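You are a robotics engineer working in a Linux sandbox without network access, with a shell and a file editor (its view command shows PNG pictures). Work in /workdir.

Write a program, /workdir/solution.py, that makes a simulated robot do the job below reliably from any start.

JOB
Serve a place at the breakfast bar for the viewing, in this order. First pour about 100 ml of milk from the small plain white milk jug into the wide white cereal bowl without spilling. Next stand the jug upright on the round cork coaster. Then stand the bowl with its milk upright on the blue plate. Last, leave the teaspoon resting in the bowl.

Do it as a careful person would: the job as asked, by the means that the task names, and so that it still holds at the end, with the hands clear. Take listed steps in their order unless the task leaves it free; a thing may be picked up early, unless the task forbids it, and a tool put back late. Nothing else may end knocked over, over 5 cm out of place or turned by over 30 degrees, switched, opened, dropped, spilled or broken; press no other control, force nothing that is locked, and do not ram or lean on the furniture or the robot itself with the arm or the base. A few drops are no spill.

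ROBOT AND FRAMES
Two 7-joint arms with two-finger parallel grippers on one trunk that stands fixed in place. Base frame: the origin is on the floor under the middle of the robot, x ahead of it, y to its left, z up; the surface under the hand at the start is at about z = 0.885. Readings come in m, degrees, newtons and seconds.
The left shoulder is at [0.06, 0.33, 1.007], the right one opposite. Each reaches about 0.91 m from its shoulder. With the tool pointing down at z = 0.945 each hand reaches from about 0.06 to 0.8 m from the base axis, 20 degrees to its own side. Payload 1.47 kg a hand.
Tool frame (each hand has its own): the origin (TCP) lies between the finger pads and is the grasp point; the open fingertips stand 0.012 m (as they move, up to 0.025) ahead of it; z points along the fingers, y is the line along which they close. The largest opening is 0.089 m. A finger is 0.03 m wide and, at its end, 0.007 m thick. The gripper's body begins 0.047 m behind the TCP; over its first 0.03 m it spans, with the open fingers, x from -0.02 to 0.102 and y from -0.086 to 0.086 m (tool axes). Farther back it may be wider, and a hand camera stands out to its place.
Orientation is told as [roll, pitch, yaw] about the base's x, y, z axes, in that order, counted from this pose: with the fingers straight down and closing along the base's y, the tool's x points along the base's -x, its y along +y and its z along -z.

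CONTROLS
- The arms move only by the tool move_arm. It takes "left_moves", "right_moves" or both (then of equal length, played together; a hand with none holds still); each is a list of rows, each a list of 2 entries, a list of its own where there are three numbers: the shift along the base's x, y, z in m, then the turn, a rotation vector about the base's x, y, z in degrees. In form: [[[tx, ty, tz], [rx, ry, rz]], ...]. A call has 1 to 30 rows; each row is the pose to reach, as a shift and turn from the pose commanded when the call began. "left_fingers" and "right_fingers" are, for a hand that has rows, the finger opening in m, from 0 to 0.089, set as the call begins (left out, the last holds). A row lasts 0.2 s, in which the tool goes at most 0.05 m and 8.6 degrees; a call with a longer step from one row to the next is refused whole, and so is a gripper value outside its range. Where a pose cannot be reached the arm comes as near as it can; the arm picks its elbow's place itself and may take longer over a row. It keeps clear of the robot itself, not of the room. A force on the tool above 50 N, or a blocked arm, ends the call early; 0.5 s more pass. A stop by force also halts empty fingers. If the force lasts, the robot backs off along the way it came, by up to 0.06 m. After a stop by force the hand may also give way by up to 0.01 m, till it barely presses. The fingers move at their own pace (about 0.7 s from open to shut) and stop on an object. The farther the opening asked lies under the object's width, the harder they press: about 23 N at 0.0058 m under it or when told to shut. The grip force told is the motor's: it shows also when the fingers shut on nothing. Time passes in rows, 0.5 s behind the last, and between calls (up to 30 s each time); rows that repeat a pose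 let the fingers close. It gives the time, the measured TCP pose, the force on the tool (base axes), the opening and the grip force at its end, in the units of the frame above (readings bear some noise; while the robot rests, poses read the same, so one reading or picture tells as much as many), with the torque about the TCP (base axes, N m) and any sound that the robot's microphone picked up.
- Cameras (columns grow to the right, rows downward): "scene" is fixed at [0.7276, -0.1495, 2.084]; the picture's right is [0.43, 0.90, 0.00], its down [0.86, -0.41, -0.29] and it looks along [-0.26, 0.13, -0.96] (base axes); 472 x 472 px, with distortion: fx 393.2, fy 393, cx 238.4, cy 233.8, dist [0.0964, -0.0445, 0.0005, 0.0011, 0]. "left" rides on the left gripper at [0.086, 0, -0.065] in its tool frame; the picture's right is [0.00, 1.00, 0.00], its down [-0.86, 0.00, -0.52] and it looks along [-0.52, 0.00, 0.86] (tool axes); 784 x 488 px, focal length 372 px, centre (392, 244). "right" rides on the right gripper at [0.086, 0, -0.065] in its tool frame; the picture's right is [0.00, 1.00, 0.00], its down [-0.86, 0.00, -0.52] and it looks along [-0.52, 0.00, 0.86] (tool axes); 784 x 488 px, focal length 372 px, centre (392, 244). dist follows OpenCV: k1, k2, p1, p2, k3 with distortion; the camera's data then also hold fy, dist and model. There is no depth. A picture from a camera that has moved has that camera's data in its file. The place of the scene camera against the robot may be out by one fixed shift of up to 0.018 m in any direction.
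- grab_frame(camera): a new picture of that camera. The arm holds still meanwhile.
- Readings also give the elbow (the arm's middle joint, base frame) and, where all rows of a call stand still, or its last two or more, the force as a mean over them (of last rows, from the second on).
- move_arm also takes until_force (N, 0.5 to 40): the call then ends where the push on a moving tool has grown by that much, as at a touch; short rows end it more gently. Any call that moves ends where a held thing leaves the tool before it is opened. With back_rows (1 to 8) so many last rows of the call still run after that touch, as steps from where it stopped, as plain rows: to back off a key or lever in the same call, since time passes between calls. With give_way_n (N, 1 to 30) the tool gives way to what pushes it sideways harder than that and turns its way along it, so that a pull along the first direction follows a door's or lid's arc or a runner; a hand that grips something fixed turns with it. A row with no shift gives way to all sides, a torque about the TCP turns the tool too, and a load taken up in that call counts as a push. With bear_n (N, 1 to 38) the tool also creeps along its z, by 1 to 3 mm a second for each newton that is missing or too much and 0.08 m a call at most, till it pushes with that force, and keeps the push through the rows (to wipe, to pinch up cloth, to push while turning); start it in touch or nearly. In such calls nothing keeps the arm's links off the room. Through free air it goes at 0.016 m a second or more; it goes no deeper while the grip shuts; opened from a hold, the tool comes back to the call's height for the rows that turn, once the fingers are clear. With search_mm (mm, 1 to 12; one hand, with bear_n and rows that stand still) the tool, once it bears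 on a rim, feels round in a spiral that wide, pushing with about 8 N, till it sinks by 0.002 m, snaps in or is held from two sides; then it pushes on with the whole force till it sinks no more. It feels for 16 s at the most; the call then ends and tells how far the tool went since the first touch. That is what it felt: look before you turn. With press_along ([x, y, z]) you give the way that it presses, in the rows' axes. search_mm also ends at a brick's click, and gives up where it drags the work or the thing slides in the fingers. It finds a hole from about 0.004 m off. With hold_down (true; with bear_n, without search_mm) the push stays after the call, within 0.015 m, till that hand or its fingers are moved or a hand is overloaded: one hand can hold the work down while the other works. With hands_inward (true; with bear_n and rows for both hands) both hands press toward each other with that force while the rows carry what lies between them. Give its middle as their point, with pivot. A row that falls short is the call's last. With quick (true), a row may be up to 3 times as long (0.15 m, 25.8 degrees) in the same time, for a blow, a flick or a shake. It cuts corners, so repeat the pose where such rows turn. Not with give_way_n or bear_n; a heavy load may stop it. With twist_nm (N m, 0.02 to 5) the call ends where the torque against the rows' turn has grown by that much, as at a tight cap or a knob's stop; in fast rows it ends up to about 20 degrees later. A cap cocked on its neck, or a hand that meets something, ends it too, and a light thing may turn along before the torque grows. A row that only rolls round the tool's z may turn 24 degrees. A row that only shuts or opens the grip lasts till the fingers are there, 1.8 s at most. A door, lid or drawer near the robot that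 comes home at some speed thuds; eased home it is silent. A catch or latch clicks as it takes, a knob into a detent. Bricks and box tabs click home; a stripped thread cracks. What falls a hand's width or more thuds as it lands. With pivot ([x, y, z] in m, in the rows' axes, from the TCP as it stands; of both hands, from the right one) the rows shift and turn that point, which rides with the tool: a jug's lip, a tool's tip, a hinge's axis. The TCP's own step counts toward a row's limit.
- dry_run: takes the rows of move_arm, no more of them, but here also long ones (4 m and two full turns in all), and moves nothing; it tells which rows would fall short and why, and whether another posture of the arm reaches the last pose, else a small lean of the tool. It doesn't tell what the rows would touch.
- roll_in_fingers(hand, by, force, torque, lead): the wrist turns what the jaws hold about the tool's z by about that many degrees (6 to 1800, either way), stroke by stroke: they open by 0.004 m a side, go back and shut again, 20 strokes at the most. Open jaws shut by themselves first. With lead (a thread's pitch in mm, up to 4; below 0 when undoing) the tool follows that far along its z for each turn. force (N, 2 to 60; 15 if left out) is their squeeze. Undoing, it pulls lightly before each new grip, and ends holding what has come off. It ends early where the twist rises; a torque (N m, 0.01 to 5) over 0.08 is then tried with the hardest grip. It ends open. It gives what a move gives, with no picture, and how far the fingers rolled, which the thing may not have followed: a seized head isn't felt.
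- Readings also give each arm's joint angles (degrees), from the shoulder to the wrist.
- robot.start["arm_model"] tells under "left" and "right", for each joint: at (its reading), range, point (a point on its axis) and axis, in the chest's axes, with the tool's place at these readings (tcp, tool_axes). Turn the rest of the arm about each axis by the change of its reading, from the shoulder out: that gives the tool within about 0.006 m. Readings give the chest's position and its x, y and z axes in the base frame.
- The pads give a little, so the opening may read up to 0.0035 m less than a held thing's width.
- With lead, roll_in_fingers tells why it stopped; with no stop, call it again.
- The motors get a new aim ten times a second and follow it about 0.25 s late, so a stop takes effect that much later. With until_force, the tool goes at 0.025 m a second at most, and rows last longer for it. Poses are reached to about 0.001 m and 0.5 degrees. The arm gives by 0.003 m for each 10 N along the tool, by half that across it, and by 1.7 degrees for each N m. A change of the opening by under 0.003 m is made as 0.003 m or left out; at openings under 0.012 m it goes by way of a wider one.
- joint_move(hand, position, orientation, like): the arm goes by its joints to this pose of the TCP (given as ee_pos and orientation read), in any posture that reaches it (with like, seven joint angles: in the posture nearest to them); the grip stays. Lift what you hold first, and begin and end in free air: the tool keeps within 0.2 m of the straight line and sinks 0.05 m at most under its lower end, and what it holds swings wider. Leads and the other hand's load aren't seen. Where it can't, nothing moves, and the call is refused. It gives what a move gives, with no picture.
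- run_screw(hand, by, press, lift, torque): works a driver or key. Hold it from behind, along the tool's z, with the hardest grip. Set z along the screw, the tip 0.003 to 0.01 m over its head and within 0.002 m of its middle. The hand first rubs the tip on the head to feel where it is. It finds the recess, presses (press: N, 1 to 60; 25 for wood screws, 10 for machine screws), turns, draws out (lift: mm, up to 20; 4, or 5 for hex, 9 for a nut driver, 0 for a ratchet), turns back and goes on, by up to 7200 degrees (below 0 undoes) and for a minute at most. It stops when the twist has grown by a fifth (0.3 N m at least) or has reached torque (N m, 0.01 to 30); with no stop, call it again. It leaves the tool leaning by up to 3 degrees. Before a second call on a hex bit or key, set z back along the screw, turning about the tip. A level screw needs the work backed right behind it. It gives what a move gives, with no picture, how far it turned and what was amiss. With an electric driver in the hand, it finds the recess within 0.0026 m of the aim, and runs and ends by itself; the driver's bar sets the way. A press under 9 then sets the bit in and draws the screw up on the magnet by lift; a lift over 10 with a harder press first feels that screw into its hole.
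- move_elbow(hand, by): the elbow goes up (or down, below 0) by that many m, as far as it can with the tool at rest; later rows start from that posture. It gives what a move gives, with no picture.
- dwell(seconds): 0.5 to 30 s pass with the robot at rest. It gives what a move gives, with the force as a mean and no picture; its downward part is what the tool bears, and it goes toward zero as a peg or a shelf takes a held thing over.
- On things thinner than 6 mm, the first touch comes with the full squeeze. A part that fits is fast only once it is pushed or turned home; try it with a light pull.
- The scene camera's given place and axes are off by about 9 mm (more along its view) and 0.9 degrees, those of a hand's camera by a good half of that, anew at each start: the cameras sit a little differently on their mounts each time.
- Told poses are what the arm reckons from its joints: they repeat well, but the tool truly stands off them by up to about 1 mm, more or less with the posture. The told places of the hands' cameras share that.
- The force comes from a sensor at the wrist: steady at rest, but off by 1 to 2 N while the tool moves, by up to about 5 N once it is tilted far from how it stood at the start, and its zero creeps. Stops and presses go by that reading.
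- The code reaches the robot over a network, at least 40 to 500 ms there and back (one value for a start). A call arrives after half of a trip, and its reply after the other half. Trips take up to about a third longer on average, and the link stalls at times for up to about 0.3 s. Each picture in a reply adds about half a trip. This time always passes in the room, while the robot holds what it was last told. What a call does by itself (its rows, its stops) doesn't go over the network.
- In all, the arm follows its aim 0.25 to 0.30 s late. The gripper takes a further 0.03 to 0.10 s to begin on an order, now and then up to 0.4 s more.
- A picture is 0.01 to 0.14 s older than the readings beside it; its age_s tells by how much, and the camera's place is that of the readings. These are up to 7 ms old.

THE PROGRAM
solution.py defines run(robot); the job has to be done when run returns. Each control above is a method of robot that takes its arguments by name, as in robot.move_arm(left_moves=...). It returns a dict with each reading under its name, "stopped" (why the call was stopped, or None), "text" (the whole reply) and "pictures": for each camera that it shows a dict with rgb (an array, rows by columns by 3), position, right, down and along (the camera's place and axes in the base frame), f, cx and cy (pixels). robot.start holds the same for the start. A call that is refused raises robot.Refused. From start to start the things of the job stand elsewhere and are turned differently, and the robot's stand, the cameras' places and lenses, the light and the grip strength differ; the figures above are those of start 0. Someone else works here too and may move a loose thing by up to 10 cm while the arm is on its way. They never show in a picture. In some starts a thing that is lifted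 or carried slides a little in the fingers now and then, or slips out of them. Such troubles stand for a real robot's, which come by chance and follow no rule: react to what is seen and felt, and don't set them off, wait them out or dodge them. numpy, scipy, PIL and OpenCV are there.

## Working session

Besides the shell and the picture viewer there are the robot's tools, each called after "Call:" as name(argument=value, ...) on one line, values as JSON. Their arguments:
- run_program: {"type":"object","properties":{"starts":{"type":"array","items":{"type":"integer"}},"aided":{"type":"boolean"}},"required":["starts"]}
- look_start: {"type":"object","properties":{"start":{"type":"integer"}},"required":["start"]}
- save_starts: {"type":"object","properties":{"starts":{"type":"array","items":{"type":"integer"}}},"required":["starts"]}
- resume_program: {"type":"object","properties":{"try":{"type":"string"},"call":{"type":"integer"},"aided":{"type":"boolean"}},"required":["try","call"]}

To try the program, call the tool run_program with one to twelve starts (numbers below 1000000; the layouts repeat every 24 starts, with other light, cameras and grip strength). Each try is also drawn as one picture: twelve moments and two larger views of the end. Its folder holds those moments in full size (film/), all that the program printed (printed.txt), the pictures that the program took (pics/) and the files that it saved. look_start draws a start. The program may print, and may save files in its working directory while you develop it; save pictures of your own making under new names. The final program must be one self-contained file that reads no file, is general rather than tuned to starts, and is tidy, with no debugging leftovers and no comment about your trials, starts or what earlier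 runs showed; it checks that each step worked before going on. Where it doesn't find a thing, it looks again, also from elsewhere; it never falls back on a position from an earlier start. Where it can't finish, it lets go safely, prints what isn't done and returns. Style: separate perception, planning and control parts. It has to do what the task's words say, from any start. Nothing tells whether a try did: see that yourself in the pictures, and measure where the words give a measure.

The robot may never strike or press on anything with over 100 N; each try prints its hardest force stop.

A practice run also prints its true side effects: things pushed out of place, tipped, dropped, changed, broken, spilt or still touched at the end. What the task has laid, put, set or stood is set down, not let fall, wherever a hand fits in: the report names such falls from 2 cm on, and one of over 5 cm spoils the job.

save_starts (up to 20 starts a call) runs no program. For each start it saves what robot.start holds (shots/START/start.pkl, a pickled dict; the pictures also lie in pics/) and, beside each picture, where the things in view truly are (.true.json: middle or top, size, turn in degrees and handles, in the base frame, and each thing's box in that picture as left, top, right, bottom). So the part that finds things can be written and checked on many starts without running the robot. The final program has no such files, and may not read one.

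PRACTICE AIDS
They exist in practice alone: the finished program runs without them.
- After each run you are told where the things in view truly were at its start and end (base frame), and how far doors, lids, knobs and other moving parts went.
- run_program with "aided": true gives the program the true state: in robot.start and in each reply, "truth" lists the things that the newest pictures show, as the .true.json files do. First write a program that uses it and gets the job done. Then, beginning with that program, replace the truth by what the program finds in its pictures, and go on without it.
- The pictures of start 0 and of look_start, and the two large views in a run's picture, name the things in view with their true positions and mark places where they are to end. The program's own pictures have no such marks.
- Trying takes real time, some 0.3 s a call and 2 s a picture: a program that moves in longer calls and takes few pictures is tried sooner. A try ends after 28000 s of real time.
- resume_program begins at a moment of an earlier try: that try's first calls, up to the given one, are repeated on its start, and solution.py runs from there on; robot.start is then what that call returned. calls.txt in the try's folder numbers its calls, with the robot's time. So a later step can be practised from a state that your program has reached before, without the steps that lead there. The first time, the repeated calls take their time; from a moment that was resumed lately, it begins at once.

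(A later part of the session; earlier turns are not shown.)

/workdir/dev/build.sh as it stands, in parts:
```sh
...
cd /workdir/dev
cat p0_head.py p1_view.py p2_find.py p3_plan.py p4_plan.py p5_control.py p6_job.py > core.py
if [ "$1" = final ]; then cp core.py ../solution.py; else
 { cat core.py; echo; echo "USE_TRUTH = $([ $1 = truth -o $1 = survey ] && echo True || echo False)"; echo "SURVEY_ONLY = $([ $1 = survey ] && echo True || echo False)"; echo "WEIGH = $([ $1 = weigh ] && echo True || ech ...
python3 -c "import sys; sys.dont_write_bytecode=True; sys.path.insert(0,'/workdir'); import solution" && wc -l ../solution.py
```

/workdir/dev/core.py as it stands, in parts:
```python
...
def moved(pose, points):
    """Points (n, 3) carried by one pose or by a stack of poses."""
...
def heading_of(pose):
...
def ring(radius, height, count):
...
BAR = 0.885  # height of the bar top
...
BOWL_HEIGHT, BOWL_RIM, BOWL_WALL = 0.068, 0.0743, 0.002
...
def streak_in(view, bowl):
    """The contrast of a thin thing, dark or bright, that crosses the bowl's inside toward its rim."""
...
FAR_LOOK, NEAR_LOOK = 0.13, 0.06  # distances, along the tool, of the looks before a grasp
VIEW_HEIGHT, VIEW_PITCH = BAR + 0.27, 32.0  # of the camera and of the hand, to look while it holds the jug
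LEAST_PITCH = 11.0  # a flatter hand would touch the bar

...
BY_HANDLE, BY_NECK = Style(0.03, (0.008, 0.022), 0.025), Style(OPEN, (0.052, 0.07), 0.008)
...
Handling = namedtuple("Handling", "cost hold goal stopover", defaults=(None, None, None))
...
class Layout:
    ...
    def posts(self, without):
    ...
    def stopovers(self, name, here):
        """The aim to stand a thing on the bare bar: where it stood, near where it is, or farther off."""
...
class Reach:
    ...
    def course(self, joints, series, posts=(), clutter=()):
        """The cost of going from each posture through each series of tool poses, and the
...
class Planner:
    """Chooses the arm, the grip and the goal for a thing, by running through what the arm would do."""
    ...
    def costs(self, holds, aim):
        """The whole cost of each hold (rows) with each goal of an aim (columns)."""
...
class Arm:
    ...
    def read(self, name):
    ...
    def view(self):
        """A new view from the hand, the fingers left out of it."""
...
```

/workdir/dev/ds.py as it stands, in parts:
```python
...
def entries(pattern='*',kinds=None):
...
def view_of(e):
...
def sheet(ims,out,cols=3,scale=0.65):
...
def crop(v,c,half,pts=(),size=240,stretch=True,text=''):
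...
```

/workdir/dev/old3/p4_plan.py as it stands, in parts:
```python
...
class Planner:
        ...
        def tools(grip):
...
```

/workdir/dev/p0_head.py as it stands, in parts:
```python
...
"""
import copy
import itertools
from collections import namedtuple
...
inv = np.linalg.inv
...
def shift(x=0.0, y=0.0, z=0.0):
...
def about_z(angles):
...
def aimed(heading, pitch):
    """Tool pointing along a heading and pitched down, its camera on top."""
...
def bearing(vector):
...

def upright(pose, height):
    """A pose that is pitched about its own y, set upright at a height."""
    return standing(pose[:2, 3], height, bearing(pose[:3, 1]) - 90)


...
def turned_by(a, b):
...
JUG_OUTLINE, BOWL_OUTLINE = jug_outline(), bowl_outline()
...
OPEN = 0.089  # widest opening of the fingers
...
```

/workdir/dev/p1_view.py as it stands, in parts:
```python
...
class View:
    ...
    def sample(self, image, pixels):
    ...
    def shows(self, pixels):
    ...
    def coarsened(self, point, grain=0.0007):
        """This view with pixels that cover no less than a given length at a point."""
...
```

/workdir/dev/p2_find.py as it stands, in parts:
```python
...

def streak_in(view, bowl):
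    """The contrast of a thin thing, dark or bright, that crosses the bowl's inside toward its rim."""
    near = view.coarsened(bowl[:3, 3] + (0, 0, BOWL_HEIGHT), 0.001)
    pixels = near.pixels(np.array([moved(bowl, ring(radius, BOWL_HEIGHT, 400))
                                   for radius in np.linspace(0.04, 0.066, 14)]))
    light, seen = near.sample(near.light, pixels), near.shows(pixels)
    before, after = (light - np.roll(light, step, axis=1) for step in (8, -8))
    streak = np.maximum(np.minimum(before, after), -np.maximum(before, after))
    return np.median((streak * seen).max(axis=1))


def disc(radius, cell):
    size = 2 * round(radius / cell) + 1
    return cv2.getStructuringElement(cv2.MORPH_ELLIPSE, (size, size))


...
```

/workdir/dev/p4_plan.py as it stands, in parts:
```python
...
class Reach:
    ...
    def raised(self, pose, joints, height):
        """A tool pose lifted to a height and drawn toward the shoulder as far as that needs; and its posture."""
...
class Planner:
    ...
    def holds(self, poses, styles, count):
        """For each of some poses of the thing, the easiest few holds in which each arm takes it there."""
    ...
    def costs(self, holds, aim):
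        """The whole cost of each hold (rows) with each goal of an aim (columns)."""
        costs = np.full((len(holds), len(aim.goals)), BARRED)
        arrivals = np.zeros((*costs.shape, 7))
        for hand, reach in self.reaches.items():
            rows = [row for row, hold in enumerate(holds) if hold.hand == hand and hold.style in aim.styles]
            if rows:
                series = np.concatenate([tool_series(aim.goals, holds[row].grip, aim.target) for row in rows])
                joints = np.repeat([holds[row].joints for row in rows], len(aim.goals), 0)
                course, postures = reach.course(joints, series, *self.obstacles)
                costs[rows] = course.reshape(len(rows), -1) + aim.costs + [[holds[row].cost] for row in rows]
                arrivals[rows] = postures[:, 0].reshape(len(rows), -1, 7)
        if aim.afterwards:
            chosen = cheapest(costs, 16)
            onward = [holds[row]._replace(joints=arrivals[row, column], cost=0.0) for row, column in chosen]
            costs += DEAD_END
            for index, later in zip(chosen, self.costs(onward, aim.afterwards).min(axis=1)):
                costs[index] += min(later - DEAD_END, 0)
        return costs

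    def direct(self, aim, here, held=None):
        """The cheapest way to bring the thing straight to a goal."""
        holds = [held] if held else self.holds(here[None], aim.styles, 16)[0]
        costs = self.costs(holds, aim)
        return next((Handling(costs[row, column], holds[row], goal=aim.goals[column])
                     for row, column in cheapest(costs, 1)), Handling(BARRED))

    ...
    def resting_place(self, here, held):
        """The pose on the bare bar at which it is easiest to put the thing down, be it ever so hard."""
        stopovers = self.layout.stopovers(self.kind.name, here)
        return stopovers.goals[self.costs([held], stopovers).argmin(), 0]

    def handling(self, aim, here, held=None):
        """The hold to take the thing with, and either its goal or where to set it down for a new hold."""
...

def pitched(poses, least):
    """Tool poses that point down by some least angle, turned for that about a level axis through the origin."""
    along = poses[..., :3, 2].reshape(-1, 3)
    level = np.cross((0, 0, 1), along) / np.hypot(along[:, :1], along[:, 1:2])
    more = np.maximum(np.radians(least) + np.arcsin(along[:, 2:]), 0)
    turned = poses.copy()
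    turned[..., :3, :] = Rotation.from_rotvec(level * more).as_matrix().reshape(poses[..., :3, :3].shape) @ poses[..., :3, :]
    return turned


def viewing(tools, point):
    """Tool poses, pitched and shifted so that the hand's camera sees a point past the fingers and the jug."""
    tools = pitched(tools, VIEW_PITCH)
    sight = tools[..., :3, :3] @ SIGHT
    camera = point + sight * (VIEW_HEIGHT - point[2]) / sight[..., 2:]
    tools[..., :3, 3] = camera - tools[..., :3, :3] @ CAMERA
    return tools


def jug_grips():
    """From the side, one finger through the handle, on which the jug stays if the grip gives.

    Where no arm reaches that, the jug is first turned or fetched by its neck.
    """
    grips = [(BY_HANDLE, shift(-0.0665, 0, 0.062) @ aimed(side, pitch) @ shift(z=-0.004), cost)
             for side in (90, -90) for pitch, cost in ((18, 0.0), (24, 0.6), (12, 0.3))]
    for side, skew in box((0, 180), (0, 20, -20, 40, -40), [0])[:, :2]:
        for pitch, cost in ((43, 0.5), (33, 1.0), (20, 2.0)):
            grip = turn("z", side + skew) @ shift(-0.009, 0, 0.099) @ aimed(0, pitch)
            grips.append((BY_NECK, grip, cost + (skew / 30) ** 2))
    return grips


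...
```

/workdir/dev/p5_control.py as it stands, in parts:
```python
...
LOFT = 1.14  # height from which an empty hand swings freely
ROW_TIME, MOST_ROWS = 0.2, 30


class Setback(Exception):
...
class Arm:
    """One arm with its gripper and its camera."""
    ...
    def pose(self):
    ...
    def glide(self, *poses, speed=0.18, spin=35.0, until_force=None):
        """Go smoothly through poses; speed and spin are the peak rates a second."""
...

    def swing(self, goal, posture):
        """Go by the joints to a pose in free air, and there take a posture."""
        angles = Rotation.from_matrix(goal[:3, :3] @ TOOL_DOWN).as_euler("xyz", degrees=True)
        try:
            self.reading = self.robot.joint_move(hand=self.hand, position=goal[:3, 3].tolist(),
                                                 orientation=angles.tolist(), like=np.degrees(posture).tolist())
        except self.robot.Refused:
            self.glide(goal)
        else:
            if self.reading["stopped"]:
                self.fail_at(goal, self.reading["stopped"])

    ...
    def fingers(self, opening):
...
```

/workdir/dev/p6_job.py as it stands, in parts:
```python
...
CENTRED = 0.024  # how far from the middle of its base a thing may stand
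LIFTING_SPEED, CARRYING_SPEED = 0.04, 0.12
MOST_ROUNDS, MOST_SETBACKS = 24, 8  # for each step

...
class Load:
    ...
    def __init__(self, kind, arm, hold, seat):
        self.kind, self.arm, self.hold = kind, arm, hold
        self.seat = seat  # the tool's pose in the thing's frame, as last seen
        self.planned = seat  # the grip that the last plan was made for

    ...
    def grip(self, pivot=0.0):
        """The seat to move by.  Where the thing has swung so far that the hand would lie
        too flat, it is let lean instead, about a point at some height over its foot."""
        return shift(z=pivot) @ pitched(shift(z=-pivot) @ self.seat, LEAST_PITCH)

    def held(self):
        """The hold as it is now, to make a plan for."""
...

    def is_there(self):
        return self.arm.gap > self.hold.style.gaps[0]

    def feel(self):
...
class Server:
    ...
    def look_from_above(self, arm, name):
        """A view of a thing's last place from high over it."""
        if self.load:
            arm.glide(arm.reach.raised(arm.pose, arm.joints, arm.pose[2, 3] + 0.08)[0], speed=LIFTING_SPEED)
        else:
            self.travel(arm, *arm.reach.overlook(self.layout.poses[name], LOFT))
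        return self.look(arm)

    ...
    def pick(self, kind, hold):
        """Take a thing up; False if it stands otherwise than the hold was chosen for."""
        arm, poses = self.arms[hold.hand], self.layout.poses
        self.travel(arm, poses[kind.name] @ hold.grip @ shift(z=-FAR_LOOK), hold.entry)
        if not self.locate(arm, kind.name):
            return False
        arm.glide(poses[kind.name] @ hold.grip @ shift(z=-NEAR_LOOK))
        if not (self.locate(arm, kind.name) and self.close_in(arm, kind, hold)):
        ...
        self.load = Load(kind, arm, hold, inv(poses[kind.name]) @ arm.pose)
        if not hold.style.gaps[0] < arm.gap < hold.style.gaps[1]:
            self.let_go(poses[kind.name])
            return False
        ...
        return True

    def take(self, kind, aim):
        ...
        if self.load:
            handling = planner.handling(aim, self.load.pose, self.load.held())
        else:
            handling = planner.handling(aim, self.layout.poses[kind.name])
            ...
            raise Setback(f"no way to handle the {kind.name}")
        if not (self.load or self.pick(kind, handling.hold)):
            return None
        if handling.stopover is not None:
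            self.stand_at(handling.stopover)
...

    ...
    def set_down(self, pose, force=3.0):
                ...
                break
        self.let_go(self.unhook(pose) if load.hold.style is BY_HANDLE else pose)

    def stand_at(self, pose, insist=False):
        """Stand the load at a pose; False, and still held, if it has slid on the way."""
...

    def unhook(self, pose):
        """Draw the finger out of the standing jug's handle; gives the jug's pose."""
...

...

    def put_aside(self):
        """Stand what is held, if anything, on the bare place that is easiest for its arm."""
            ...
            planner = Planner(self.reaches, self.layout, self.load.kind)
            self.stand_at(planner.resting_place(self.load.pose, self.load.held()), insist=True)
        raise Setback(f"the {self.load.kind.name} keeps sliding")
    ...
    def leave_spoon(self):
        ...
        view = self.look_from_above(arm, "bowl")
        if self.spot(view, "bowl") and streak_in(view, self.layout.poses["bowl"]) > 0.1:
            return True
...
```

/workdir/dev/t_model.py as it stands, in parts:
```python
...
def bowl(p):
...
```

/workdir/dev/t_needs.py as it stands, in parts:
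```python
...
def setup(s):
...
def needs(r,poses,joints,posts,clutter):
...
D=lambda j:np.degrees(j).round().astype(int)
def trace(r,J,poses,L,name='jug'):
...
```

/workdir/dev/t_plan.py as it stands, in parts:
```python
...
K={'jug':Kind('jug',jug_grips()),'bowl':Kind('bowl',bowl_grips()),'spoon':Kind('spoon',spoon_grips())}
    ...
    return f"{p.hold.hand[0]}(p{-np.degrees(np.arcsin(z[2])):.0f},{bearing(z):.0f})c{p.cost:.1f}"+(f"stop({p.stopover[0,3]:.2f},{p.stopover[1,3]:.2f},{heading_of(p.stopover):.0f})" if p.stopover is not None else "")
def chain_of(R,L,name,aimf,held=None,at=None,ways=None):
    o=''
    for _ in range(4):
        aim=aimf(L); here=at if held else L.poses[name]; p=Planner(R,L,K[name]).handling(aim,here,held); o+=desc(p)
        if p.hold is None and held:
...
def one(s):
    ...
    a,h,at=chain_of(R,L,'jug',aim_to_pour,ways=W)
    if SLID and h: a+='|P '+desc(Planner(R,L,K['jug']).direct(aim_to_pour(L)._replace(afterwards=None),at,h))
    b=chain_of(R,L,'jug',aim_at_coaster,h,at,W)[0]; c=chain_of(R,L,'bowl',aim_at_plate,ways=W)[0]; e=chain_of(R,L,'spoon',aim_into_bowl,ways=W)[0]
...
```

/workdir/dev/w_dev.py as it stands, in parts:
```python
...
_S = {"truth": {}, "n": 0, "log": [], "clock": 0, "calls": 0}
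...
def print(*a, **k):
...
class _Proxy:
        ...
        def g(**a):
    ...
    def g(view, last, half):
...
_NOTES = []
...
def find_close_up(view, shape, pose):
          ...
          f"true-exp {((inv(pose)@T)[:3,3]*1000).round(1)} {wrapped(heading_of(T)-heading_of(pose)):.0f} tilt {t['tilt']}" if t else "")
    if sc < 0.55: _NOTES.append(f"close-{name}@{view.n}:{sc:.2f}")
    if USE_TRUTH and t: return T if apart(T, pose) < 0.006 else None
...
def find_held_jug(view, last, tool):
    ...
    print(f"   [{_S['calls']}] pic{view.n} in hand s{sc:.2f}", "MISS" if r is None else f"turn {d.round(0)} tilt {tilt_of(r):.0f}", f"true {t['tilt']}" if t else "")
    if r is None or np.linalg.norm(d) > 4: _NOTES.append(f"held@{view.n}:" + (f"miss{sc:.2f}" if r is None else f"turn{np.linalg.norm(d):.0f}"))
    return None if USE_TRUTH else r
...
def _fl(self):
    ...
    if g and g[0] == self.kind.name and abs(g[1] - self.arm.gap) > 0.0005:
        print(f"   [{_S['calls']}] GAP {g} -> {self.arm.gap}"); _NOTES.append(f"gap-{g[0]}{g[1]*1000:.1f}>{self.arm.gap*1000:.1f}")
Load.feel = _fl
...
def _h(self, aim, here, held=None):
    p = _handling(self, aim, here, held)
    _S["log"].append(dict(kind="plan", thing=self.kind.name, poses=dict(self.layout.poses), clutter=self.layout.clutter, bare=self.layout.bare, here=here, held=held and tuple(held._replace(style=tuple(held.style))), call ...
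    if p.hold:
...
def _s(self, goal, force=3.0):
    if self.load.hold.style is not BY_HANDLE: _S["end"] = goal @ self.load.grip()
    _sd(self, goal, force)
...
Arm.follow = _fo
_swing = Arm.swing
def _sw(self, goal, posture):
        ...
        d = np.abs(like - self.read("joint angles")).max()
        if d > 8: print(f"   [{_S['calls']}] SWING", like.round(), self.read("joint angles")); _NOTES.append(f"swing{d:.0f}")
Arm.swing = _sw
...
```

View /workdir/runs/030_start22/film.png

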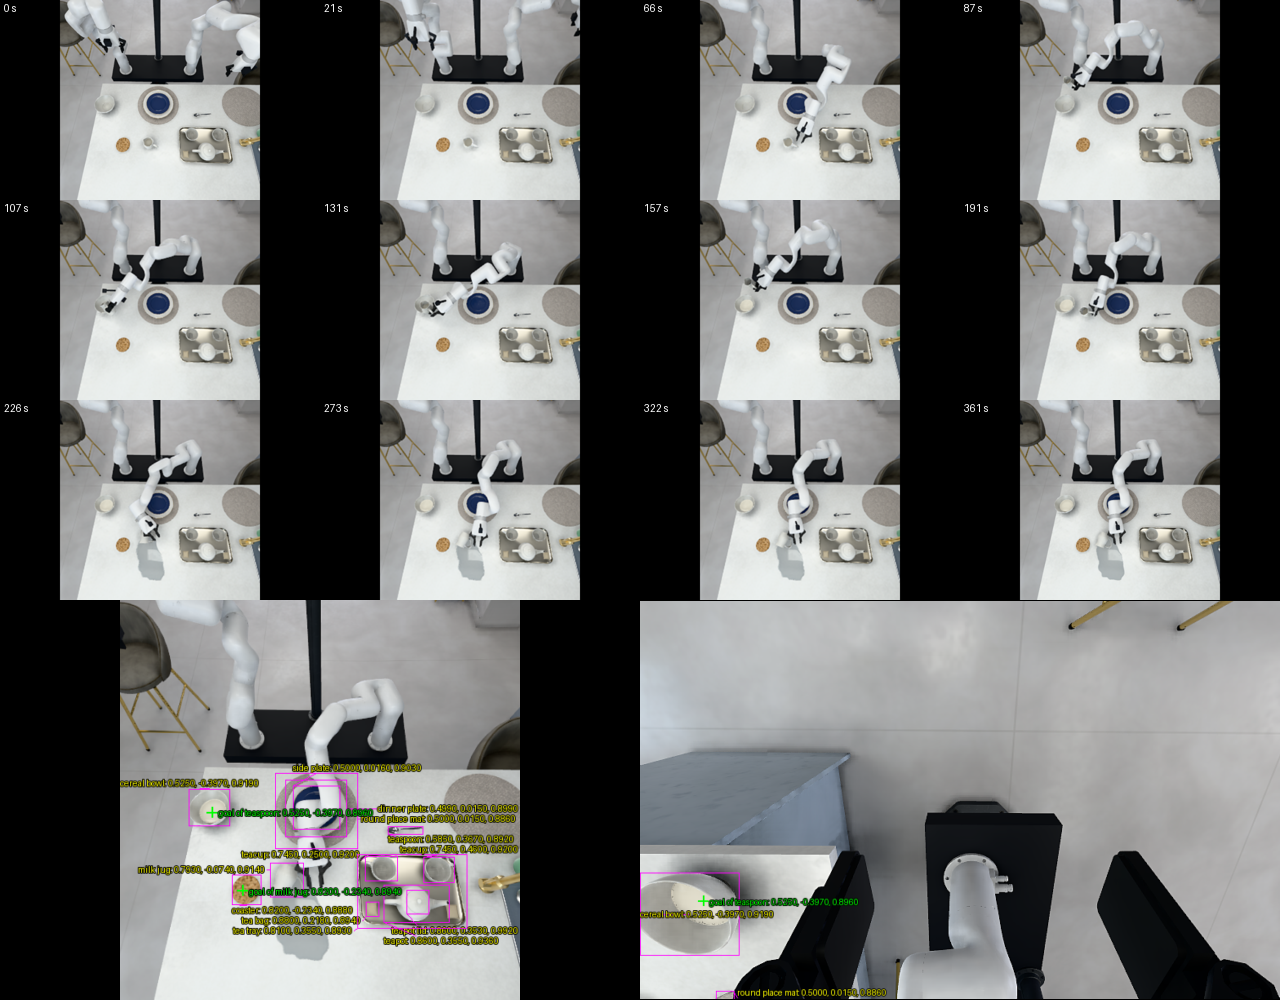

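```bash
cd /workdir; grep -n "PLAN spoon" -A16 runs/030_start5/detail.txt | cut -c1-220 | head -30; cd dev; cat > t_sp.py <<'E'
from ds import *
ims=[]
for e in entries(sys.argv[1],['inbowl']):
    v=view_of(e); b=e['args'][0]; s=streak_in(v,b)
    ims.append(crop(v,b[:3,3]+(0,0,.05),.11,size=260,stretch=False,text=f"{e['name']} {s:.2f}"))
sheet(ims[-24:],'sp.png',6,1)
E
python3 t_sp.py '0[23]*'
```

```text
74:[109] t=199 PLAN spoon left pitch 90 skew 180 cost 0.9 goal (0.4814,-0.0002,1.017) h150
75-   [115] pic26 spoon:  (0.3818,0.3632,0.885) h-93 s0.67 d4 err [-2.2 -2.8  0. ] -1
76-   [117] pic27 spoon:  (0.3819,0.3615,0.885) h-92 s0.60 d2 err [-2.1 -4.5  0. ] 0
77-   [121] pic28 close spoon 0.68 d0.6 true-exp [-4.6  2.   0. ] -0 tilt 0
78-   [123] pic29 close spoon 0.70 d1.8 true-exp [-4.6  2.   0. ] -0 tilt 0
79-   [125] shut gap 0.0075 force 28.0 F [0.0, -0.3, -0.2] z 0.9126
80-   [126] way 0.43/0.41 s0.7 foot mm [ 15  15  15  15  15  15  15  23  61 102 102 132] [19 16 23 85 -6 80 12]
81-   STOPPED stopped in row 1 (left hand): the held thing left the tool; the commanded pose is now the measured one
82-Setback: stopped in row 1 (left hand): the held thing left the tool; the commanded pose is now the measured one
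83:[133] t=237 PLAN spoon left pitch 90 skew 180 cost 0.9 goal (0.4814,-0.0002,1.017) h150
84-   [138] pic30 spoon:  (0.3803,0.3727,0.885) h-91 s0.65 d11 err [-1.7  3.7  0. ] 1
85-   [140] pic31 spoon:  (0.3806,0.3736,0.885) h-92 s0.57 d1 err [-1.4  4.6  0. ] -0
86-   [144] pic32 close spoon 0.68 d3.6 true-exp [4.5 1.6 0. ] 0 tilt 0
87-   [146] pic33 close spoon 0.72 d3.3 true-exp [4.5 1.6 0. ] 0 tilt 0
88-   [148] shut gap 0.0072 force 28.2 F [0.1, -0.1, 3.0] z 0.9143
89-   [149] way 0.44/0.42 s0.7 foot mm [ 15  15  15  15  15  15  15  23  61 102 102 132] [18 16 24 85 -7 80 12]
90-   pic34 held spoon tilt 92/0 off [ -5.  -0. -13.] gap 0.0029
91-   [153] pic34 bowl:  (0.4554,0.0137,0.899) h0 s0.72 d1 err [ 1.4 -0.3  0.9] 0
92-   [156] release spoon dz -0.5 gap 0.0029
93-   [163] pic35 bowl:  (0.4536,0.0150,0.899) h0 s0.92 d2 err [-0.4  1.   1. ] 0
94-   pic35 spoon in bowl 0.07846478
95-Setback: the spoon isn't where it should be
96-Setback: can't find the spoon
97:[196] t=399 PLAN spoon left pitch 90 skew 180 cost 0.7 goal (0.4796,0.0000,1.017) h150
98-   [199] pic51 spoon: MISS (0.5019,-0.0709,0.885) h18 s0.21 d68 err [ 23.9 -67.9 -13. ] -143
99-   [202] pic52 spoon: MISS (0.4900,-0.0662,0.885) h16 s0.27 d62 err [ 12.  -63.2 -13. ] -145
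100-Setback: the spoon isn't where it should be
101-   [225] SWING [ 17.   0.   3.  73. -12.  73.  20.] [5.4, 0.2, 14.8, 73.0, -12.5, 72.9, 20.3]
102-Setback: can't find the spoon
103:[235] t=539 PLAN spoon left pitch 90 skew 180 cost 0.7 goal (0.4796,0.0000,1.017) h150
```

View /workdir/pics/sp.png

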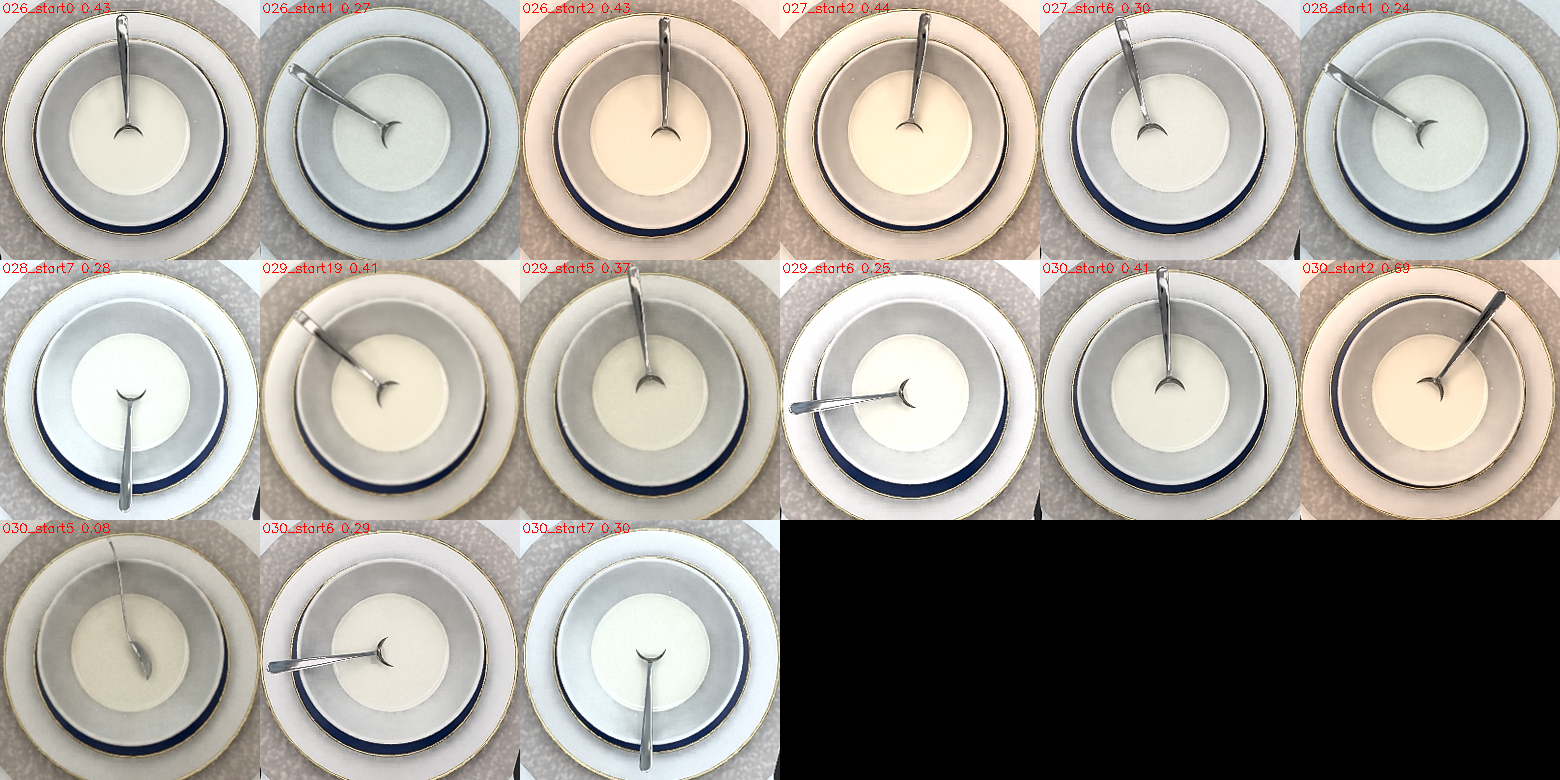

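```bash
cd /workdir/dev; export OMP_NUM_THREADS=1; python3 - <<'E'
s=open('p2_find.py').read()
a=s.index('def streak_in('); b=s.index('def disc(')
s=s[:a]+'''def streak_in(view, bowl):
    """The contrast of a thin thing, dark or bright, that crosses the bowl's inside toward its rim."""
    near = view.coarsened(bowl[:3, 3] + (0, 0, BOWL_HEIGHT), 0.0005)
    pixels = near.pixels(np.array([moved(bowl, ring(radius, BOWL_HEIGHT, 600))
                                   for radius in np.linspace(0.04, 0.066, 14)]))
    light, seen = near.sample(near.light, pixels), near.shows(pixels)
    before, after = (light - np.roll(light, step, axis=1) for step in (12, -12))
    streak = np.maximum(np.minimum(before, after), -np.maximum(before, after)) * seen
    lines = [[np.roll(row, round(slant * index)) for index, row in enumerate(streak)]
             for slant in np.linspace(-2.5, 2.5, 41)]
    return np.median(lines, axis=1).max()


'''+s[b:]
open('p2_find.py','w').write(s)
E
cat > t_sp2.py <<'E'
from ds import *
pos=[];neg=[]
for e in entries('0[123]*',['inbowl','bowl']):
    if e['kind']=='inbowl': pos.append(streak_in(view_of(e),e['args'][0])); last=e
    elif e['out'] and e['out'][0] is not None and e['out'][1]>.6 and 'teaspoon' in e['truth'].keys()|{'teaspoon'}:
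        b=e['out'][0]; v=view_of(e); t=e['truth'].get('teaspoon')
        if t and np.linalg.norm(np.array(t['centre'][:2])-b[:2,3])<.08: continue
        if b[2,3]>BAR+.008 and v.camera[2,3]>1.1: neg.append((streak_in(v,b),e['name'],e['n']))
print(np.sort(pos).round(2)); print([(round(float(a),3),b,c) for a,b,c in sorted(neg)[::-1][:12]],len(neg))
E
python3 t_sp2.py
```

```text
[0.13 0.28 0.3  0.3  0.33 0.33 0.35 0.37 0.37 0.43 0.46 0.47 0.49 0.5  0.5  0.53 0.54 0.57 0.77 0.84]
[(0.023, '030_start0', 32), (0.021, '026_start2', 26), (0.019, '027_start6', 29), (0.018, '030_start7', 35), (0.018, '030_start5', 25), (0.017, '029_start5', 47), (0.017, '027_start2', 25), (0.017, '028_start1', 24), (0.017, '029_start19', 30), (0.016, '011_start56', 24), (0.016, '030_start2', 27), (0.015, '026_start0', 27)] 20
```

```bash
cd /workdir/dev; export OMP_NUM_THREADS=1 OPENBLAS_NUM_THREADS=1; python3 - <<'E'
def sub(f,a,b):
    s=open(f).read(); assert s.count(a)==1,(f,a,s.count(a)); open(f,'w').write(s.replace(a,b))
s=open('p6_job.py').read()
a=s.index('    def unhook(self'); b=s.index('    def put_aside(self')
s=s[:a]+'''    def unhook(self, arm):
        """Draw the finger out of the standing jug's handle, and again if the jug comes along."""
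        poses = self.layout.poses
        along = (inv(poses["jug"]) @ arm.pose)[:3, 2]
        grip = handle_grip(bearing(along), -np.degrees(np.arcsin(along[2])))
        for lower in (0.003, 0.005, 0.001):
            arm.ease_to(poses["jug"] @ grip)
            seen = find_close_up(arm.view(), JUG_OUTLINE, poses["jug"])
            if seen is not None:
                poses["jug"] = seen
                arm.ease_to(seen @ grip)
            arm.ease_to(shift(z=-lower) @ poses["jug"] @ grip @ shift(z=-0.03))
            if find_close_up(arm.view(), JUG_OUTLINE, poses["jug"]) is not None:
                return

    def let_go(self, pose):
        """Open the fingers and draw back from the load, which is taken to lie at a pose."""
        load, arm = self.load, self.load.arm
        hooked = load.hold.style is BY_HANDLE and load.is_there()
        arm.fingers(load.hold.style.opening)
        self.layout.poses[load.kind.name], self.load = pose, None
        if hooked:
            self.unhook(arm)
        arm.ease_to(arm.pose @ shift(z=-NEAR_LOOK), speed=0.1)
        arm.fingers(OPEN)
        arm.glide(arm.reach.raised(arm.pose @ shift(z=-0.03), arm.joints, arm.pose[2, 3] + 0.06)[0])

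'''+s[b:]
s=s.replace("        self.let_go(self.unhook(pose) if load.hold.style is BY_HANDLE else pose)","        self.let_go(pose)")
s=s.replace('''streak_in(view, self.layout.poses["bowl"]) > 0.1''','''streak_in(view, self.layout.poses["bowl"]) > 0.06''')
s=s.replace('''        return self.arm.gap > self.hold.style.gaps[0]
''','''        return self.hold.style.gaps[0] < self.arm.gap < self.hold.style.gaps[1]
''')
s=s.replace('''        if not hold.style.gaps[0] < arm.gap < hold.style.gaps[1]:
''','''        if not self.load.is_there():
''')
s=s.replace('''LIFTING_SPEED, CARRYING_SPEED = 0.04, 0.12
''','')
open('p6_job.py','w').write(s)
sub('p5_control.py','''ROW_TIME, MOST_ROWS = 0.2, 30
''','''ROW_TIME, MOST_ROWS = 0.2, 30
LIFTING_SPEED, CARRYING_SPEED = 0.04, 0.12
''')
sub('p5_control.py','''    def swing(self''','''    def ease_to(self, pose, speed=LIFTING_SPEED):
        """Go to a pose close by, or as near to it as the arm can."""
        with contextlib.suppress(Setback):
            self.glide(pose, speed=speed)

    def swing(self''')
sub('p0_head.py','import copy\n','import contextlib\nimport copy\n')
sub('p4_plan.py','''def jug_grips():''','''def handle_grip(heading, pitch):
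    return shift(-0.0665, 0, 0.062) @ aimed(heading, pitch) @ shift(z=-0.004)


def jug_grips():''')
sub('p4_plan.py',"shift(-0.0665, 0, 0.062) @ aimed(side, pitch) @ shift(z=-0.004), cost)","handle_grip(side, pitch), cost)")
sub('p4_plan.py','''                joints = np.repeat([holds[row].joints''','''                if not aim.afterwards:  # the hand has to draw back
                    series = np.concatenate([series, series[:, -1:] @ shift(z=-NEAR_LOOK - 0.02)], 1)
                joints = np.repeat([holds[row].joints''')
s=open('w_dev.py').read()
a=s.index('_uh = '); b=s.index('_lg = ')
s=s[:a]+s[b:]
s=s.replace("    if self.load.hold.style is not BY_HANDLE: _S[\"end\"]","    _S[\"end\"]")
s=s.replace('''_swing = Arm.swing''','''_fa = Arm.fail_at
def _fail(self, pose, reason):
    print(f"   [{_S['calls']}] FAIL", reason[:80]); _NOTES.append("FAIL"); _fa(self, pose, reason)
Arm.fail_at = _fail
_swing = Arm.swing''')
s=s.replace('''_NOTES.append(f"swing{d:.0f}")''','''_NOTES.extend([f"swing{d:.0f}"] * (d > 25))''').replace("if sc < 0.55:","if sc < 0.5:")
s=s.replace('''    if r is None or np.linalg.norm(d) > 4: _NOTES''','''    if r is None or np.linalg.norm(d) > 9: _NOTES''')
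s=s.replace('''_NOTES.append(f"gap-{g[0]}{g[1]*1000:.1f}>{self.arm.gap*1000:.1f}")''','''_NOTES.append(f"g{g[0][0]}{self.arm.gap*1000:.1f}")''')
open('w_dev.py','w').write(s)
E
./build.sh dev; SLID=1 timeout 570 python3 t_plan.py plan5.png 2>&1 | sort -n | cut -c1-260
```

```text
2052 ../solution.py
0 l(p24,-90)c3.5[0.26 s2.0] |P l(p11,-90)c0.8 |CO l(p11,-90)c1.9[0.32 s1.8]  |B r(p70,-60)c0.3[0.45 s0.2]  |S l(p90,180)c0.7[0.48 s0.5]  4s
1 r(p24,90)c6.5[0.56 s1.7] |P r(p11,90)c1.7 |CO r(p11,90)c12.0stop(0.74,0.12,-30)[0.71 s1.5] l(p18,90)c1.4[0.44 s0.7]  |B r(p70,80)c0.3[0.45 s0.3]  |S l(p90,180)c1.5[0.50 s1.2]  5s
2 r(p24,90)c4.7[0.68 s2.0] |P r(p11,90)c2.4 |CO NONE |B r(p70,-60)c0.2[0.38 s0.2]  |S l(p90,180)c1.0[0.38 s0.7]  4s
3 l(p18,90)c5.7[0.58 s1.8] |P NONE |CO l(p11,90)c5.7[0.24 s3.4]  |B r(p70,-60)c0.2[0.31 s0.1]  |S l(p90,180)c1.2[0.50 s0.9]  4s
4 r(p43,160)c11.4stop(0.74,-0.16,-120)[0.20 s2.0] l(p24,90)c3.8[0.69 s1.7] |P l(p11,90)c1.3 |CO l(p11,90)c1.9[0.46 s1.4]  |B l(p70,-120)c0.3[0.39 s0.2]  |S l(p75,180)c2.3[0.39 s1.7]  11s
5 l(p18,90)c3.8[0.64 s2.0] |P l(p11,90)c1.5 |CO l(p11,90)c2.0[0.34 s2.0]  |B r(p70,-60)c0.3[0.31 s0.2]  |S l(p90,180)c1.0[0.43 s0.7]  5s
6 l(p33,140)c11.7stop(0.78,0.06,-120)[0.16 s0.5] l(p18,90)c4.1[0.61 s1.3] |P l(p11,90)c0.8 |CO l(p11,90)c2.6[0.43 s2.5]  |B l(p70,-100)c0.3[0.40 s0.2]  |S l(p90,180)c1.2[0.50 s0.7]  12s
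7 BOWL(0.64,-0.18) l(p18,-90)c4.6[0.41 s3.6] |P l(p11,-90)c0.9 |CO l(p11,-90)c0.7[0.09 s0.7]  |B r(p70,-40)c0.3[0.48 s0.4]  |S l(p75,0)c1.5[0.31 s0.5]  5s
8 l(p18,90)c2.8[0.64 s1.6] |P l(p11,90)c1.9 |CO l(p11,90)c1.3[0.29 s1.1]  |B r(p70,80)c0.3[0.33 s0.2]  |S l(p90,180)c1.6[0.50 s0.9]  3s
9 l(p43,0)c10.7stop(0.78,0.00,0)[0.14 s0.2] r(p24,90)c6.5[0.81 s1.8] |P r(p11,90)c3.1 |CO NONE |B r(p70,-80)c0.3[0.44 s0.2]  |S l(p90,180)c0.6[0.40 s0.5]  17s
10 r(p18,-90)c10.8stop(0.82,-0.14,90)[0.10 s0.7] r(p24,-90)c6.1[0.43 s2.0] |P r(p11,-90)c1.5 |CO r(p11,-90)c1.1[0.34 s1.1]  |B r(p70,-80)c0.3[0.43 s0.2]  |S l(p90,180)c0.8[0.30 s0.5]  11s
11 r(p43,-160)c12.3stop(0.78,-0.22,120)[0.02 s0.7] r(p12,-90)c6.5[0.94 s2.6] |P r(p11,-90)c1.6 |CO r(p11,-90)c13.5stop(0.78,-0.22,120)[0.89 s1.3] r(p12,-90)c4.5[0.48 s2.0]  |B r(p70,-100)c0.3[0.36 s0.2]  |S l(p90,180)c1.1[0.56 s0.8]  12s
12 BOWL(0.76,-0.30) r(p43,-20)c10.7stop(0.64,-0.18,120)[0.25 s0.7] r(p18,-90)c4.6[0.41 s2.2] |P r(p11,-90)c1.5 |CO r(p11,-90)c1.0[0.09 s1.0]  |B r(p70,-40)c0.3[0.49 s0.3]  |S l(p75,0)c1.5[0.36 s0.5]  26s
13 l(p43,0)c7.4stop(0.78,0.04,-45)[0.00 s0.3] l(p18,90)c3.2[0.62 s1.7] |P l(p11,90)c1.4 |CO l(p11,90)c1.9[0.34 s1.8]  |B r(p70,-40)c0.3[0.36 s0.2]  |S l(p90,180)c0.6[0.41 s0.5]  13s
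14 l(p43,0)c8.8stop(0.85,0.07,-15)[0.03 s0.4] r(p24,90)c4.7[0.87 s2.1] |P r(p11,90)c2.1 |CO r(p11,90)c1.8[0.36 s1.8]  |B r(p70,40)c0.3[0.51 s0.2]  |S l(p90,180)c0.9[0.54 s0.7]  17s
15 l(p24,90)c5.8[0.50 s2.4] |P l(p11,90)c2.5 |CO l(p11,90)c2.0[0.42 s104.5]  |B l(p70,-0)c0.4[0.45 s0.3]  |S l(p90,180)c1.2[0.43 s0.8]  6s
16 l(p43,160)c9.7stop(0.68,0.00,-135)[0.16 s0.6] l(p24,90)c3.6[0.51 s1.6] |P l(p11,90)c1.1 |CO l(p11,90)c1.4[0.36 s1.3]  |B l(p70,-120)c0.3[0.37 s0.2]  |S l(p75,0)c1.3[0.33 s0.4]  21s
17 l(p18,90)c3.6[0.72 s2.1] |P l(p11,90)c1.9 |CO l(p11,90)c1.5[0.54 s1.6]  |B l(p70,-120)c0.3[0.29 s0.2]  |S l(p90,180)c0.8[0.27 s0.6]  5s
18 l(p33,-20)c8.7stop(0.82,-0.04,15)[0.15 s0.8] l(p24,-90)c2.7[0.33 s0.9] |P l(p11,-90)c0.9 |CO l(p11,-90)c1.1[0.31 s1.1]  |B r(p70,60)c0.3[0.44 s0.2]  |S l(p90,180)c1.3[0.52 s0.9]  17s
19 r(p33,-20)c10.7stop(0.84,-0.14,75)[0.01 s0.3] r(p12,-90)c5.5[0.54 s1.8] |P r(p11,-90)c1.3 |CO r(p11,-90)c3.2[0.27 s1.8]  |B r(p70,-120)c0.4[0.46 s0.3]  |S l(p90,180)c1.2[0.54 s1.0]  15s
20 l(p18,90)c11.8[0.62 s3.2] |P l(p11,90)c1.0 |CO l(p11,90)c6.0[0.19 s3.7]  |B r(p70,-80)c0.3[0.40 s0.2]  |S l(p90,180)c0.7[0.44 s0.5]  18s
21 l(p33,20)c11.4stop(0.54,-0.26,-15)[0.40 s0.9] r(p24,90)c2.9[0.46 s1.2] |P r(p11,90)c1.0 |CO r(p11,90)c0.9[0.37 s0.8]  |B r(p70,-120)c0.4[0.46 s0.2]  |S l(p90,180)c0.8[0.52 s0.6]  18s
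22 l(p24,90)c14.2[0.58 s1.3] |P l(p11,90)c1.2 |CO l(p11,90)c12.3stop(0.80,-0.08,-60)[0.52 s2.3] r(p24,90)c3.6[0.34 s1.6]  |B r(p70,-80)c0.3[0.44 s0.2]  |S l(p90,180)c1.2[0.38 s0.6]  35s
23 r(p33,-140)c13.7stop(0.42,-0.16,30)[0.45 s1.0] r(p18,90)c2.6[0.07 s1.0] |P r(p11,90)c1.0 |CO r(p11,90)c1.3[0.52 s1.1]  |B l(p70,-120)c0.3[0.44 s0.2]  |S l(p70,-136)c2.9[0.41 s1.3]  27s
```

```bash
cd /workdir/dev; export OMP_NUM_THREADS=1 OPENBLAS_NUM_THREADS=1; cat > t_dbg.py <<'E'
import os; os.environ['SLID']='1'
from t_needs import *
for s in (2,):
    R,L=setup(s); W=[]
    a,h,at=chain_of(R,L,'jug',aim_to_pour,ways=W); r=R[h.hand]; print(a,D(h.joints))
    trace(r,h.joints,[at@h.grip],L)
    so=L.stopovers('jug',at); c=Planner(R,L,K['jug']).costs([h],so)[0]; print(np.sort(c)[:10])
    ser=so.goals@h.grip; ser=np.concatenate([ser,ser@shift(z=-.08)],1)
    c,J=r.course(h.joints,ser,L.posts('jug'),L.clutter)
    n=needs(r,ser[:,0],J[:,0],L.posts('jug'),L.clutter); ok=(n[:,0]<.002)&(n[:,1]>4)&(n[:,2]<.647)&(n[:,3]>.005)
    print(ok.sum(),len(ok))
    for k in np.flatnonzero(ok)[np.argsort(-n[ok,5])[:12]]: print(so.goals[k,0,:2,3],heading_of(so.goals[k,0]).round(),D(J[k,0]),n[k],c[k].round(1))
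E
python3 t_dbg.py
```

```text
r(p24,90)c4.7[0.68 s2.0]  [  23   11  -59  110   61   96 -124]
[ 0.53 -0.39  1.05] tw82 [  23   11  -59  110   61   96 -124] m0.0000 l51 w0.47 r0.14 b0.149 p0.155 c0.630
[114.3259 114.7333 114.7409 122.9391 122.9543 123.0692 123.0849 123.1777 123.2019 123.4346]
43 192
[0.76 0.04] -45.0 [  55   44  -31   88  150   36 -155] [ 0.     20.4416  0.5473  0.1331 -0.055   0.0544  0.0938] 121.7
[ 0.84 -0.08] 0.0 [  11   72  -28   40  105   94 -126] [ 0.0002 43.0569  0.6416  0.1637 -0.0104  0.0466  0.3114] 111.3
[0.6997 0.1311] 0.0 [  42   47  -25   83  109   75 -141] [ 0.     33.634   0.5623  0.1356 -0.055   0.0267  0.101 ] 121.0
[0.6997 0.1311] -15.0 [  50   42  -26   91  122   59 -146] [ 0.     29.0028  0.5375  0.132  -0.055   0.0259  0.0773] 121.2
[0.6997 0.1311] -45.0 [  65   46  -32   84  164   27 -162] [ 0.     11.3702  0.5589  0.1343 -0.0444  0.0236 -0.014 ] 124.0
[0.76 0.04] -30.0 [  47   42  -29   92  131   52 -147] [ 0.     27.6208  0.5365  0.1321 -0.055   0.0226  0.1293] 121.3
[0.6997 0.1311] -30.0 [  57   41  -26   91  140   42 -153] [ 0.     22.3647  0.5372  0.1317 -0.055   0.0215  0.044 ] 121.5
[0.66 0.12] 15.0 [  37   48  -25   80   98   91 -142] [ 0.     32.6192  0.5702  0.1368 -0.055   0.0173  0.1139] 121.0
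[ 0.84 -0.08] -60.0 [  47   53  -36   76  156   28 -150] [ 0.     19.1746  0.5799  0.1399 -0.0387  0.0164  0.1814] 121.8
[0.6997 0.1311] 15.0 [  33   57  -24   65  100   91 -136] [ 0.     38.7716  0.6066  0.1462 -0.0479  0.0129  0.1025] 121.1
[ 0.72 -0.06] 15.0 [  18   55  -29   70   93  108 -143] [ 0.     32.1071  0.595   0.1427 -0.0443  0.0115  0.292 ] 121.0
[0.76 0.04] -15.0 [  39   45  -28   87  116   68 -143] [ 0.     32.4839  0.5501  0.134  -0.055   0.0092  0.1646] 121.1
```

```bash
cd /workdir/dev; export OMP_NUM_THREADS=1 OPENBLAS_NUM_THREADS=1; python3 - <<'E'
def sub(f,a,b,n=1):
    s=open(f).read(); assert s.count(a)==n,(f,a,s.count(a)); open(f,'w').write(s.replace(a,b))
sub('p0_head.py','''def upright(pose, height):''','''def dip_of(tools):
    """How far tool poses point down."""
    return -np.degrees(np.arcsin(np.clip(tools[..., 2, 2], -1, 1)))


def upright(pose, height):''')
s=open('p4_plan.py').read()
a=s.index('def pitched('); b=s.index('def viewing(')
s=s[:a]+'''def pitched(tools, least):
    """Tool poses that point down by some least angle; turned for that about a level axis
    through the origin."""
    stack = tools.reshape(-1, 4, 4).copy()
    level = about_z(bearing(stack[:, :3, 2])).apply((0, 1, 0))
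    more = np.maximum(least - dip_of(stack), 0)
    stack[:, :3] = Rotation.from_rotvec(level * more[:, None], degrees=True).as_matrix() @ stack[:, :3]
    return stack.reshape(tools.shape)


'''+s[b:]
s=s.replace('''holds = [held] if held else self.holds''','''holds = held or self.holds''')
s=s.replace('''        """The pose on the bare bar at which it is easiest to put the thing down, be it ever so hard."""
        stopovers = self.layout.stopovers(self.kind.name, here)
        return stopovers.goals[self.costs([held], stopovers).argmin(), 0]
''','''        """The easiest way to put the thing down on the bare bar, be it ever so hard."""
        stopovers = self.layout.stopovers(self.kind.name, here)
        costs = self.costs(held, stopovers)
        row, column = np.unravel_index(costs.argmin(), costs.shape)
        return Handling(costs.min(), held[row], stopover=stopovers.goals[column, 0])
''')
s=s.replace('''LEAST_PITCH = 11.0  # a flatter hand would touch the bar''','''LOW_PITCHES = (11.0, 17.0, 24.0)  # of a hand at the jug's handle; a flatter one would touch the bar''')
open('p4_plan.py','w').write(s)
s=open('p6_job.py').read()
a=s.index('        self.planned = seat  #'); b=s.index('    def is_there(')
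s=s[:a]+'''        self.planned, self.pitch = seat, dip_of(seat)  # the seat and the hand's pitch in the last plan

    @property
    def pose(self):
        return self.arm.pose @ inv(self.seat)

    def grip(self, pivot=0.0):
        """The seat to move by.  Where the thing has swung so that the hand would lie flatter
        than planned, it is let lean instead, about a point at some height over its foot."""
        return shift(z=pivot) @ pitched(shift(z=-pivot) @ self.seat, self.pitch)

    def holds(self):
        """The holds to plan with: the thing as nearly upright as can be or, at a cost, leaning."""
        grips = [pitched(self.seat, pitch) for pitch in LOW_PITCHES]
        return [self.hold._replace(grip=grip, joints=self.arm.joints, cost=(turned_by(grip, grips[0]) / 6) ** 2)
                for grip in grips]

    def adopt(self, hold):
        self.planned, self.pitch = self.seat, dip_of(hold.grip)

    def has_slid(self):
        return turned_by(self.seat, self.planned) > 5

'''+s[b:]
s=s.replace('''self.load.pose, self.load.held())
        else:''','''self.load.pose, self.load.holds())
        else:''')
s=s.replace('''        if not (self.load or self.pick(kind, handling.hold)):
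            return None
''','''        if self.load:
            self.load.adopt(handling.hold)
        elif not self.pick(kind, handling.hold):
            return None
''')
s=s.replace('''            self.stand_at(planner.resting_place(self.load.pose, self.load.held()), insist=True)''','''            handling = planner.resting_place(self.load.pose, self.load.holds())
            self.load.adopt(handling.hold)
            self.stand_at(handling.stopover, insist=True)''')
s=s.replace("handle_grip(bearing(along), -np.degrees(np.arcsin(along[2])))","handle_grip(bearing(tool[:3, 2]), dip_of(tool))").replace('''along = (inv(poses["jug"]) @ arm.pose)[:3, 2]''','''tool = inv(poses["jug"]) @ arm.pose''')
open('p6_job.py','w').write(s)
sub('w_dev.py',"held=held and tuple(held._replace(style=tuple(held.style)))","held=held and [tuple(h._replace(style=tuple(h.style))) for h in held]")
s=open('t_plan.py').read()
s=s.replace("p=Planner(R,L,K[name]).handling(aim,here,held)","held=held and variants(held); p=Planner(R,L,K[name]).handling(aim,here,held)")
s=s.replace("LEAST_PITCH","11").replace("_replace(afterwards=None),at,h))","_replace(afterwards=None),at,variants(h)))")
s=s.replace("def chain_of","def variants(h): return [h._replace(grip=pitched(h.grip,p),cost=(turned_by(pitched(h.grip,p),h.grip)/6)**2) for p in LOW_PITCHES]\ndef chain_of")
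open('t_plan.py','w').write(s)
E
grep -n "LEAST_PITCH" p*.py; ./build.sh dev; SLID=1 timeout 570 python3 t_plan.py plan5.png 1 2 3 9 11 15 20 22 2>&1 | sort -n | cut -c1-260
```

```text
p3_plan.py:14:LEAST_PITCH = 11.0  # a flatter hand would touch the bar
2067 ../solution.py


                                                                                                                         ^^^^^^^^^^^
                                                                                                          ~~~~~~~~^^^
                             ~~~~~^^^^^^^^^^^^^^^^^^^^^^^^^^^^^^^^^^^^^^^^^^^^^^^^^^^
                    ~~~~^^^^^^^^^^^^^^^
           ~~~~~~~~~~~~~~~~~~~~~~~~~~~~~~~~~~~~~~~~~~~~~~~~~~~~~~~^^
    def variants(h): return [h._replace(grip=pitched(h.grip,p),cost=(turned_by(pitched(h.grip,p),h.grip)/6)**2) for p in LOW_PITCHES]
    if SLID and h: a+='|P '+desc(Planner(R,L,K['jug']).direct(aim_to_pour(L)._replace(afterwards=None),at,variants(h)))
    raise self._value
    result = (True, func(*args, **kwds))
    return list(map(*args))
    return self._map_async(func, iterable, mapstar, chunksize).get()
    with Pool(2) as p: sheet(p.map(one,[int(x) for x in sys.argv[2:]] or range(24),1),sys.argv[1],5,1.0)
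  File "/workdir/dev/t_plan.py", line 19, in variants
  File "/workdir/dev/t_plan.py", line 52, in one
  File "/workdir/dev/t_plan.py", line 58, in <module>
"""
"""
NameError: name 'LOW_PITCHES' is not defined
NameError: name 'LOW_PITCHES' is not defined
The above exception was the direct cause of the following exception:
Traceback (most recent call last):
Traceback (most recent call last):
multiprocessing.pool.RemoteTraceback: 
```

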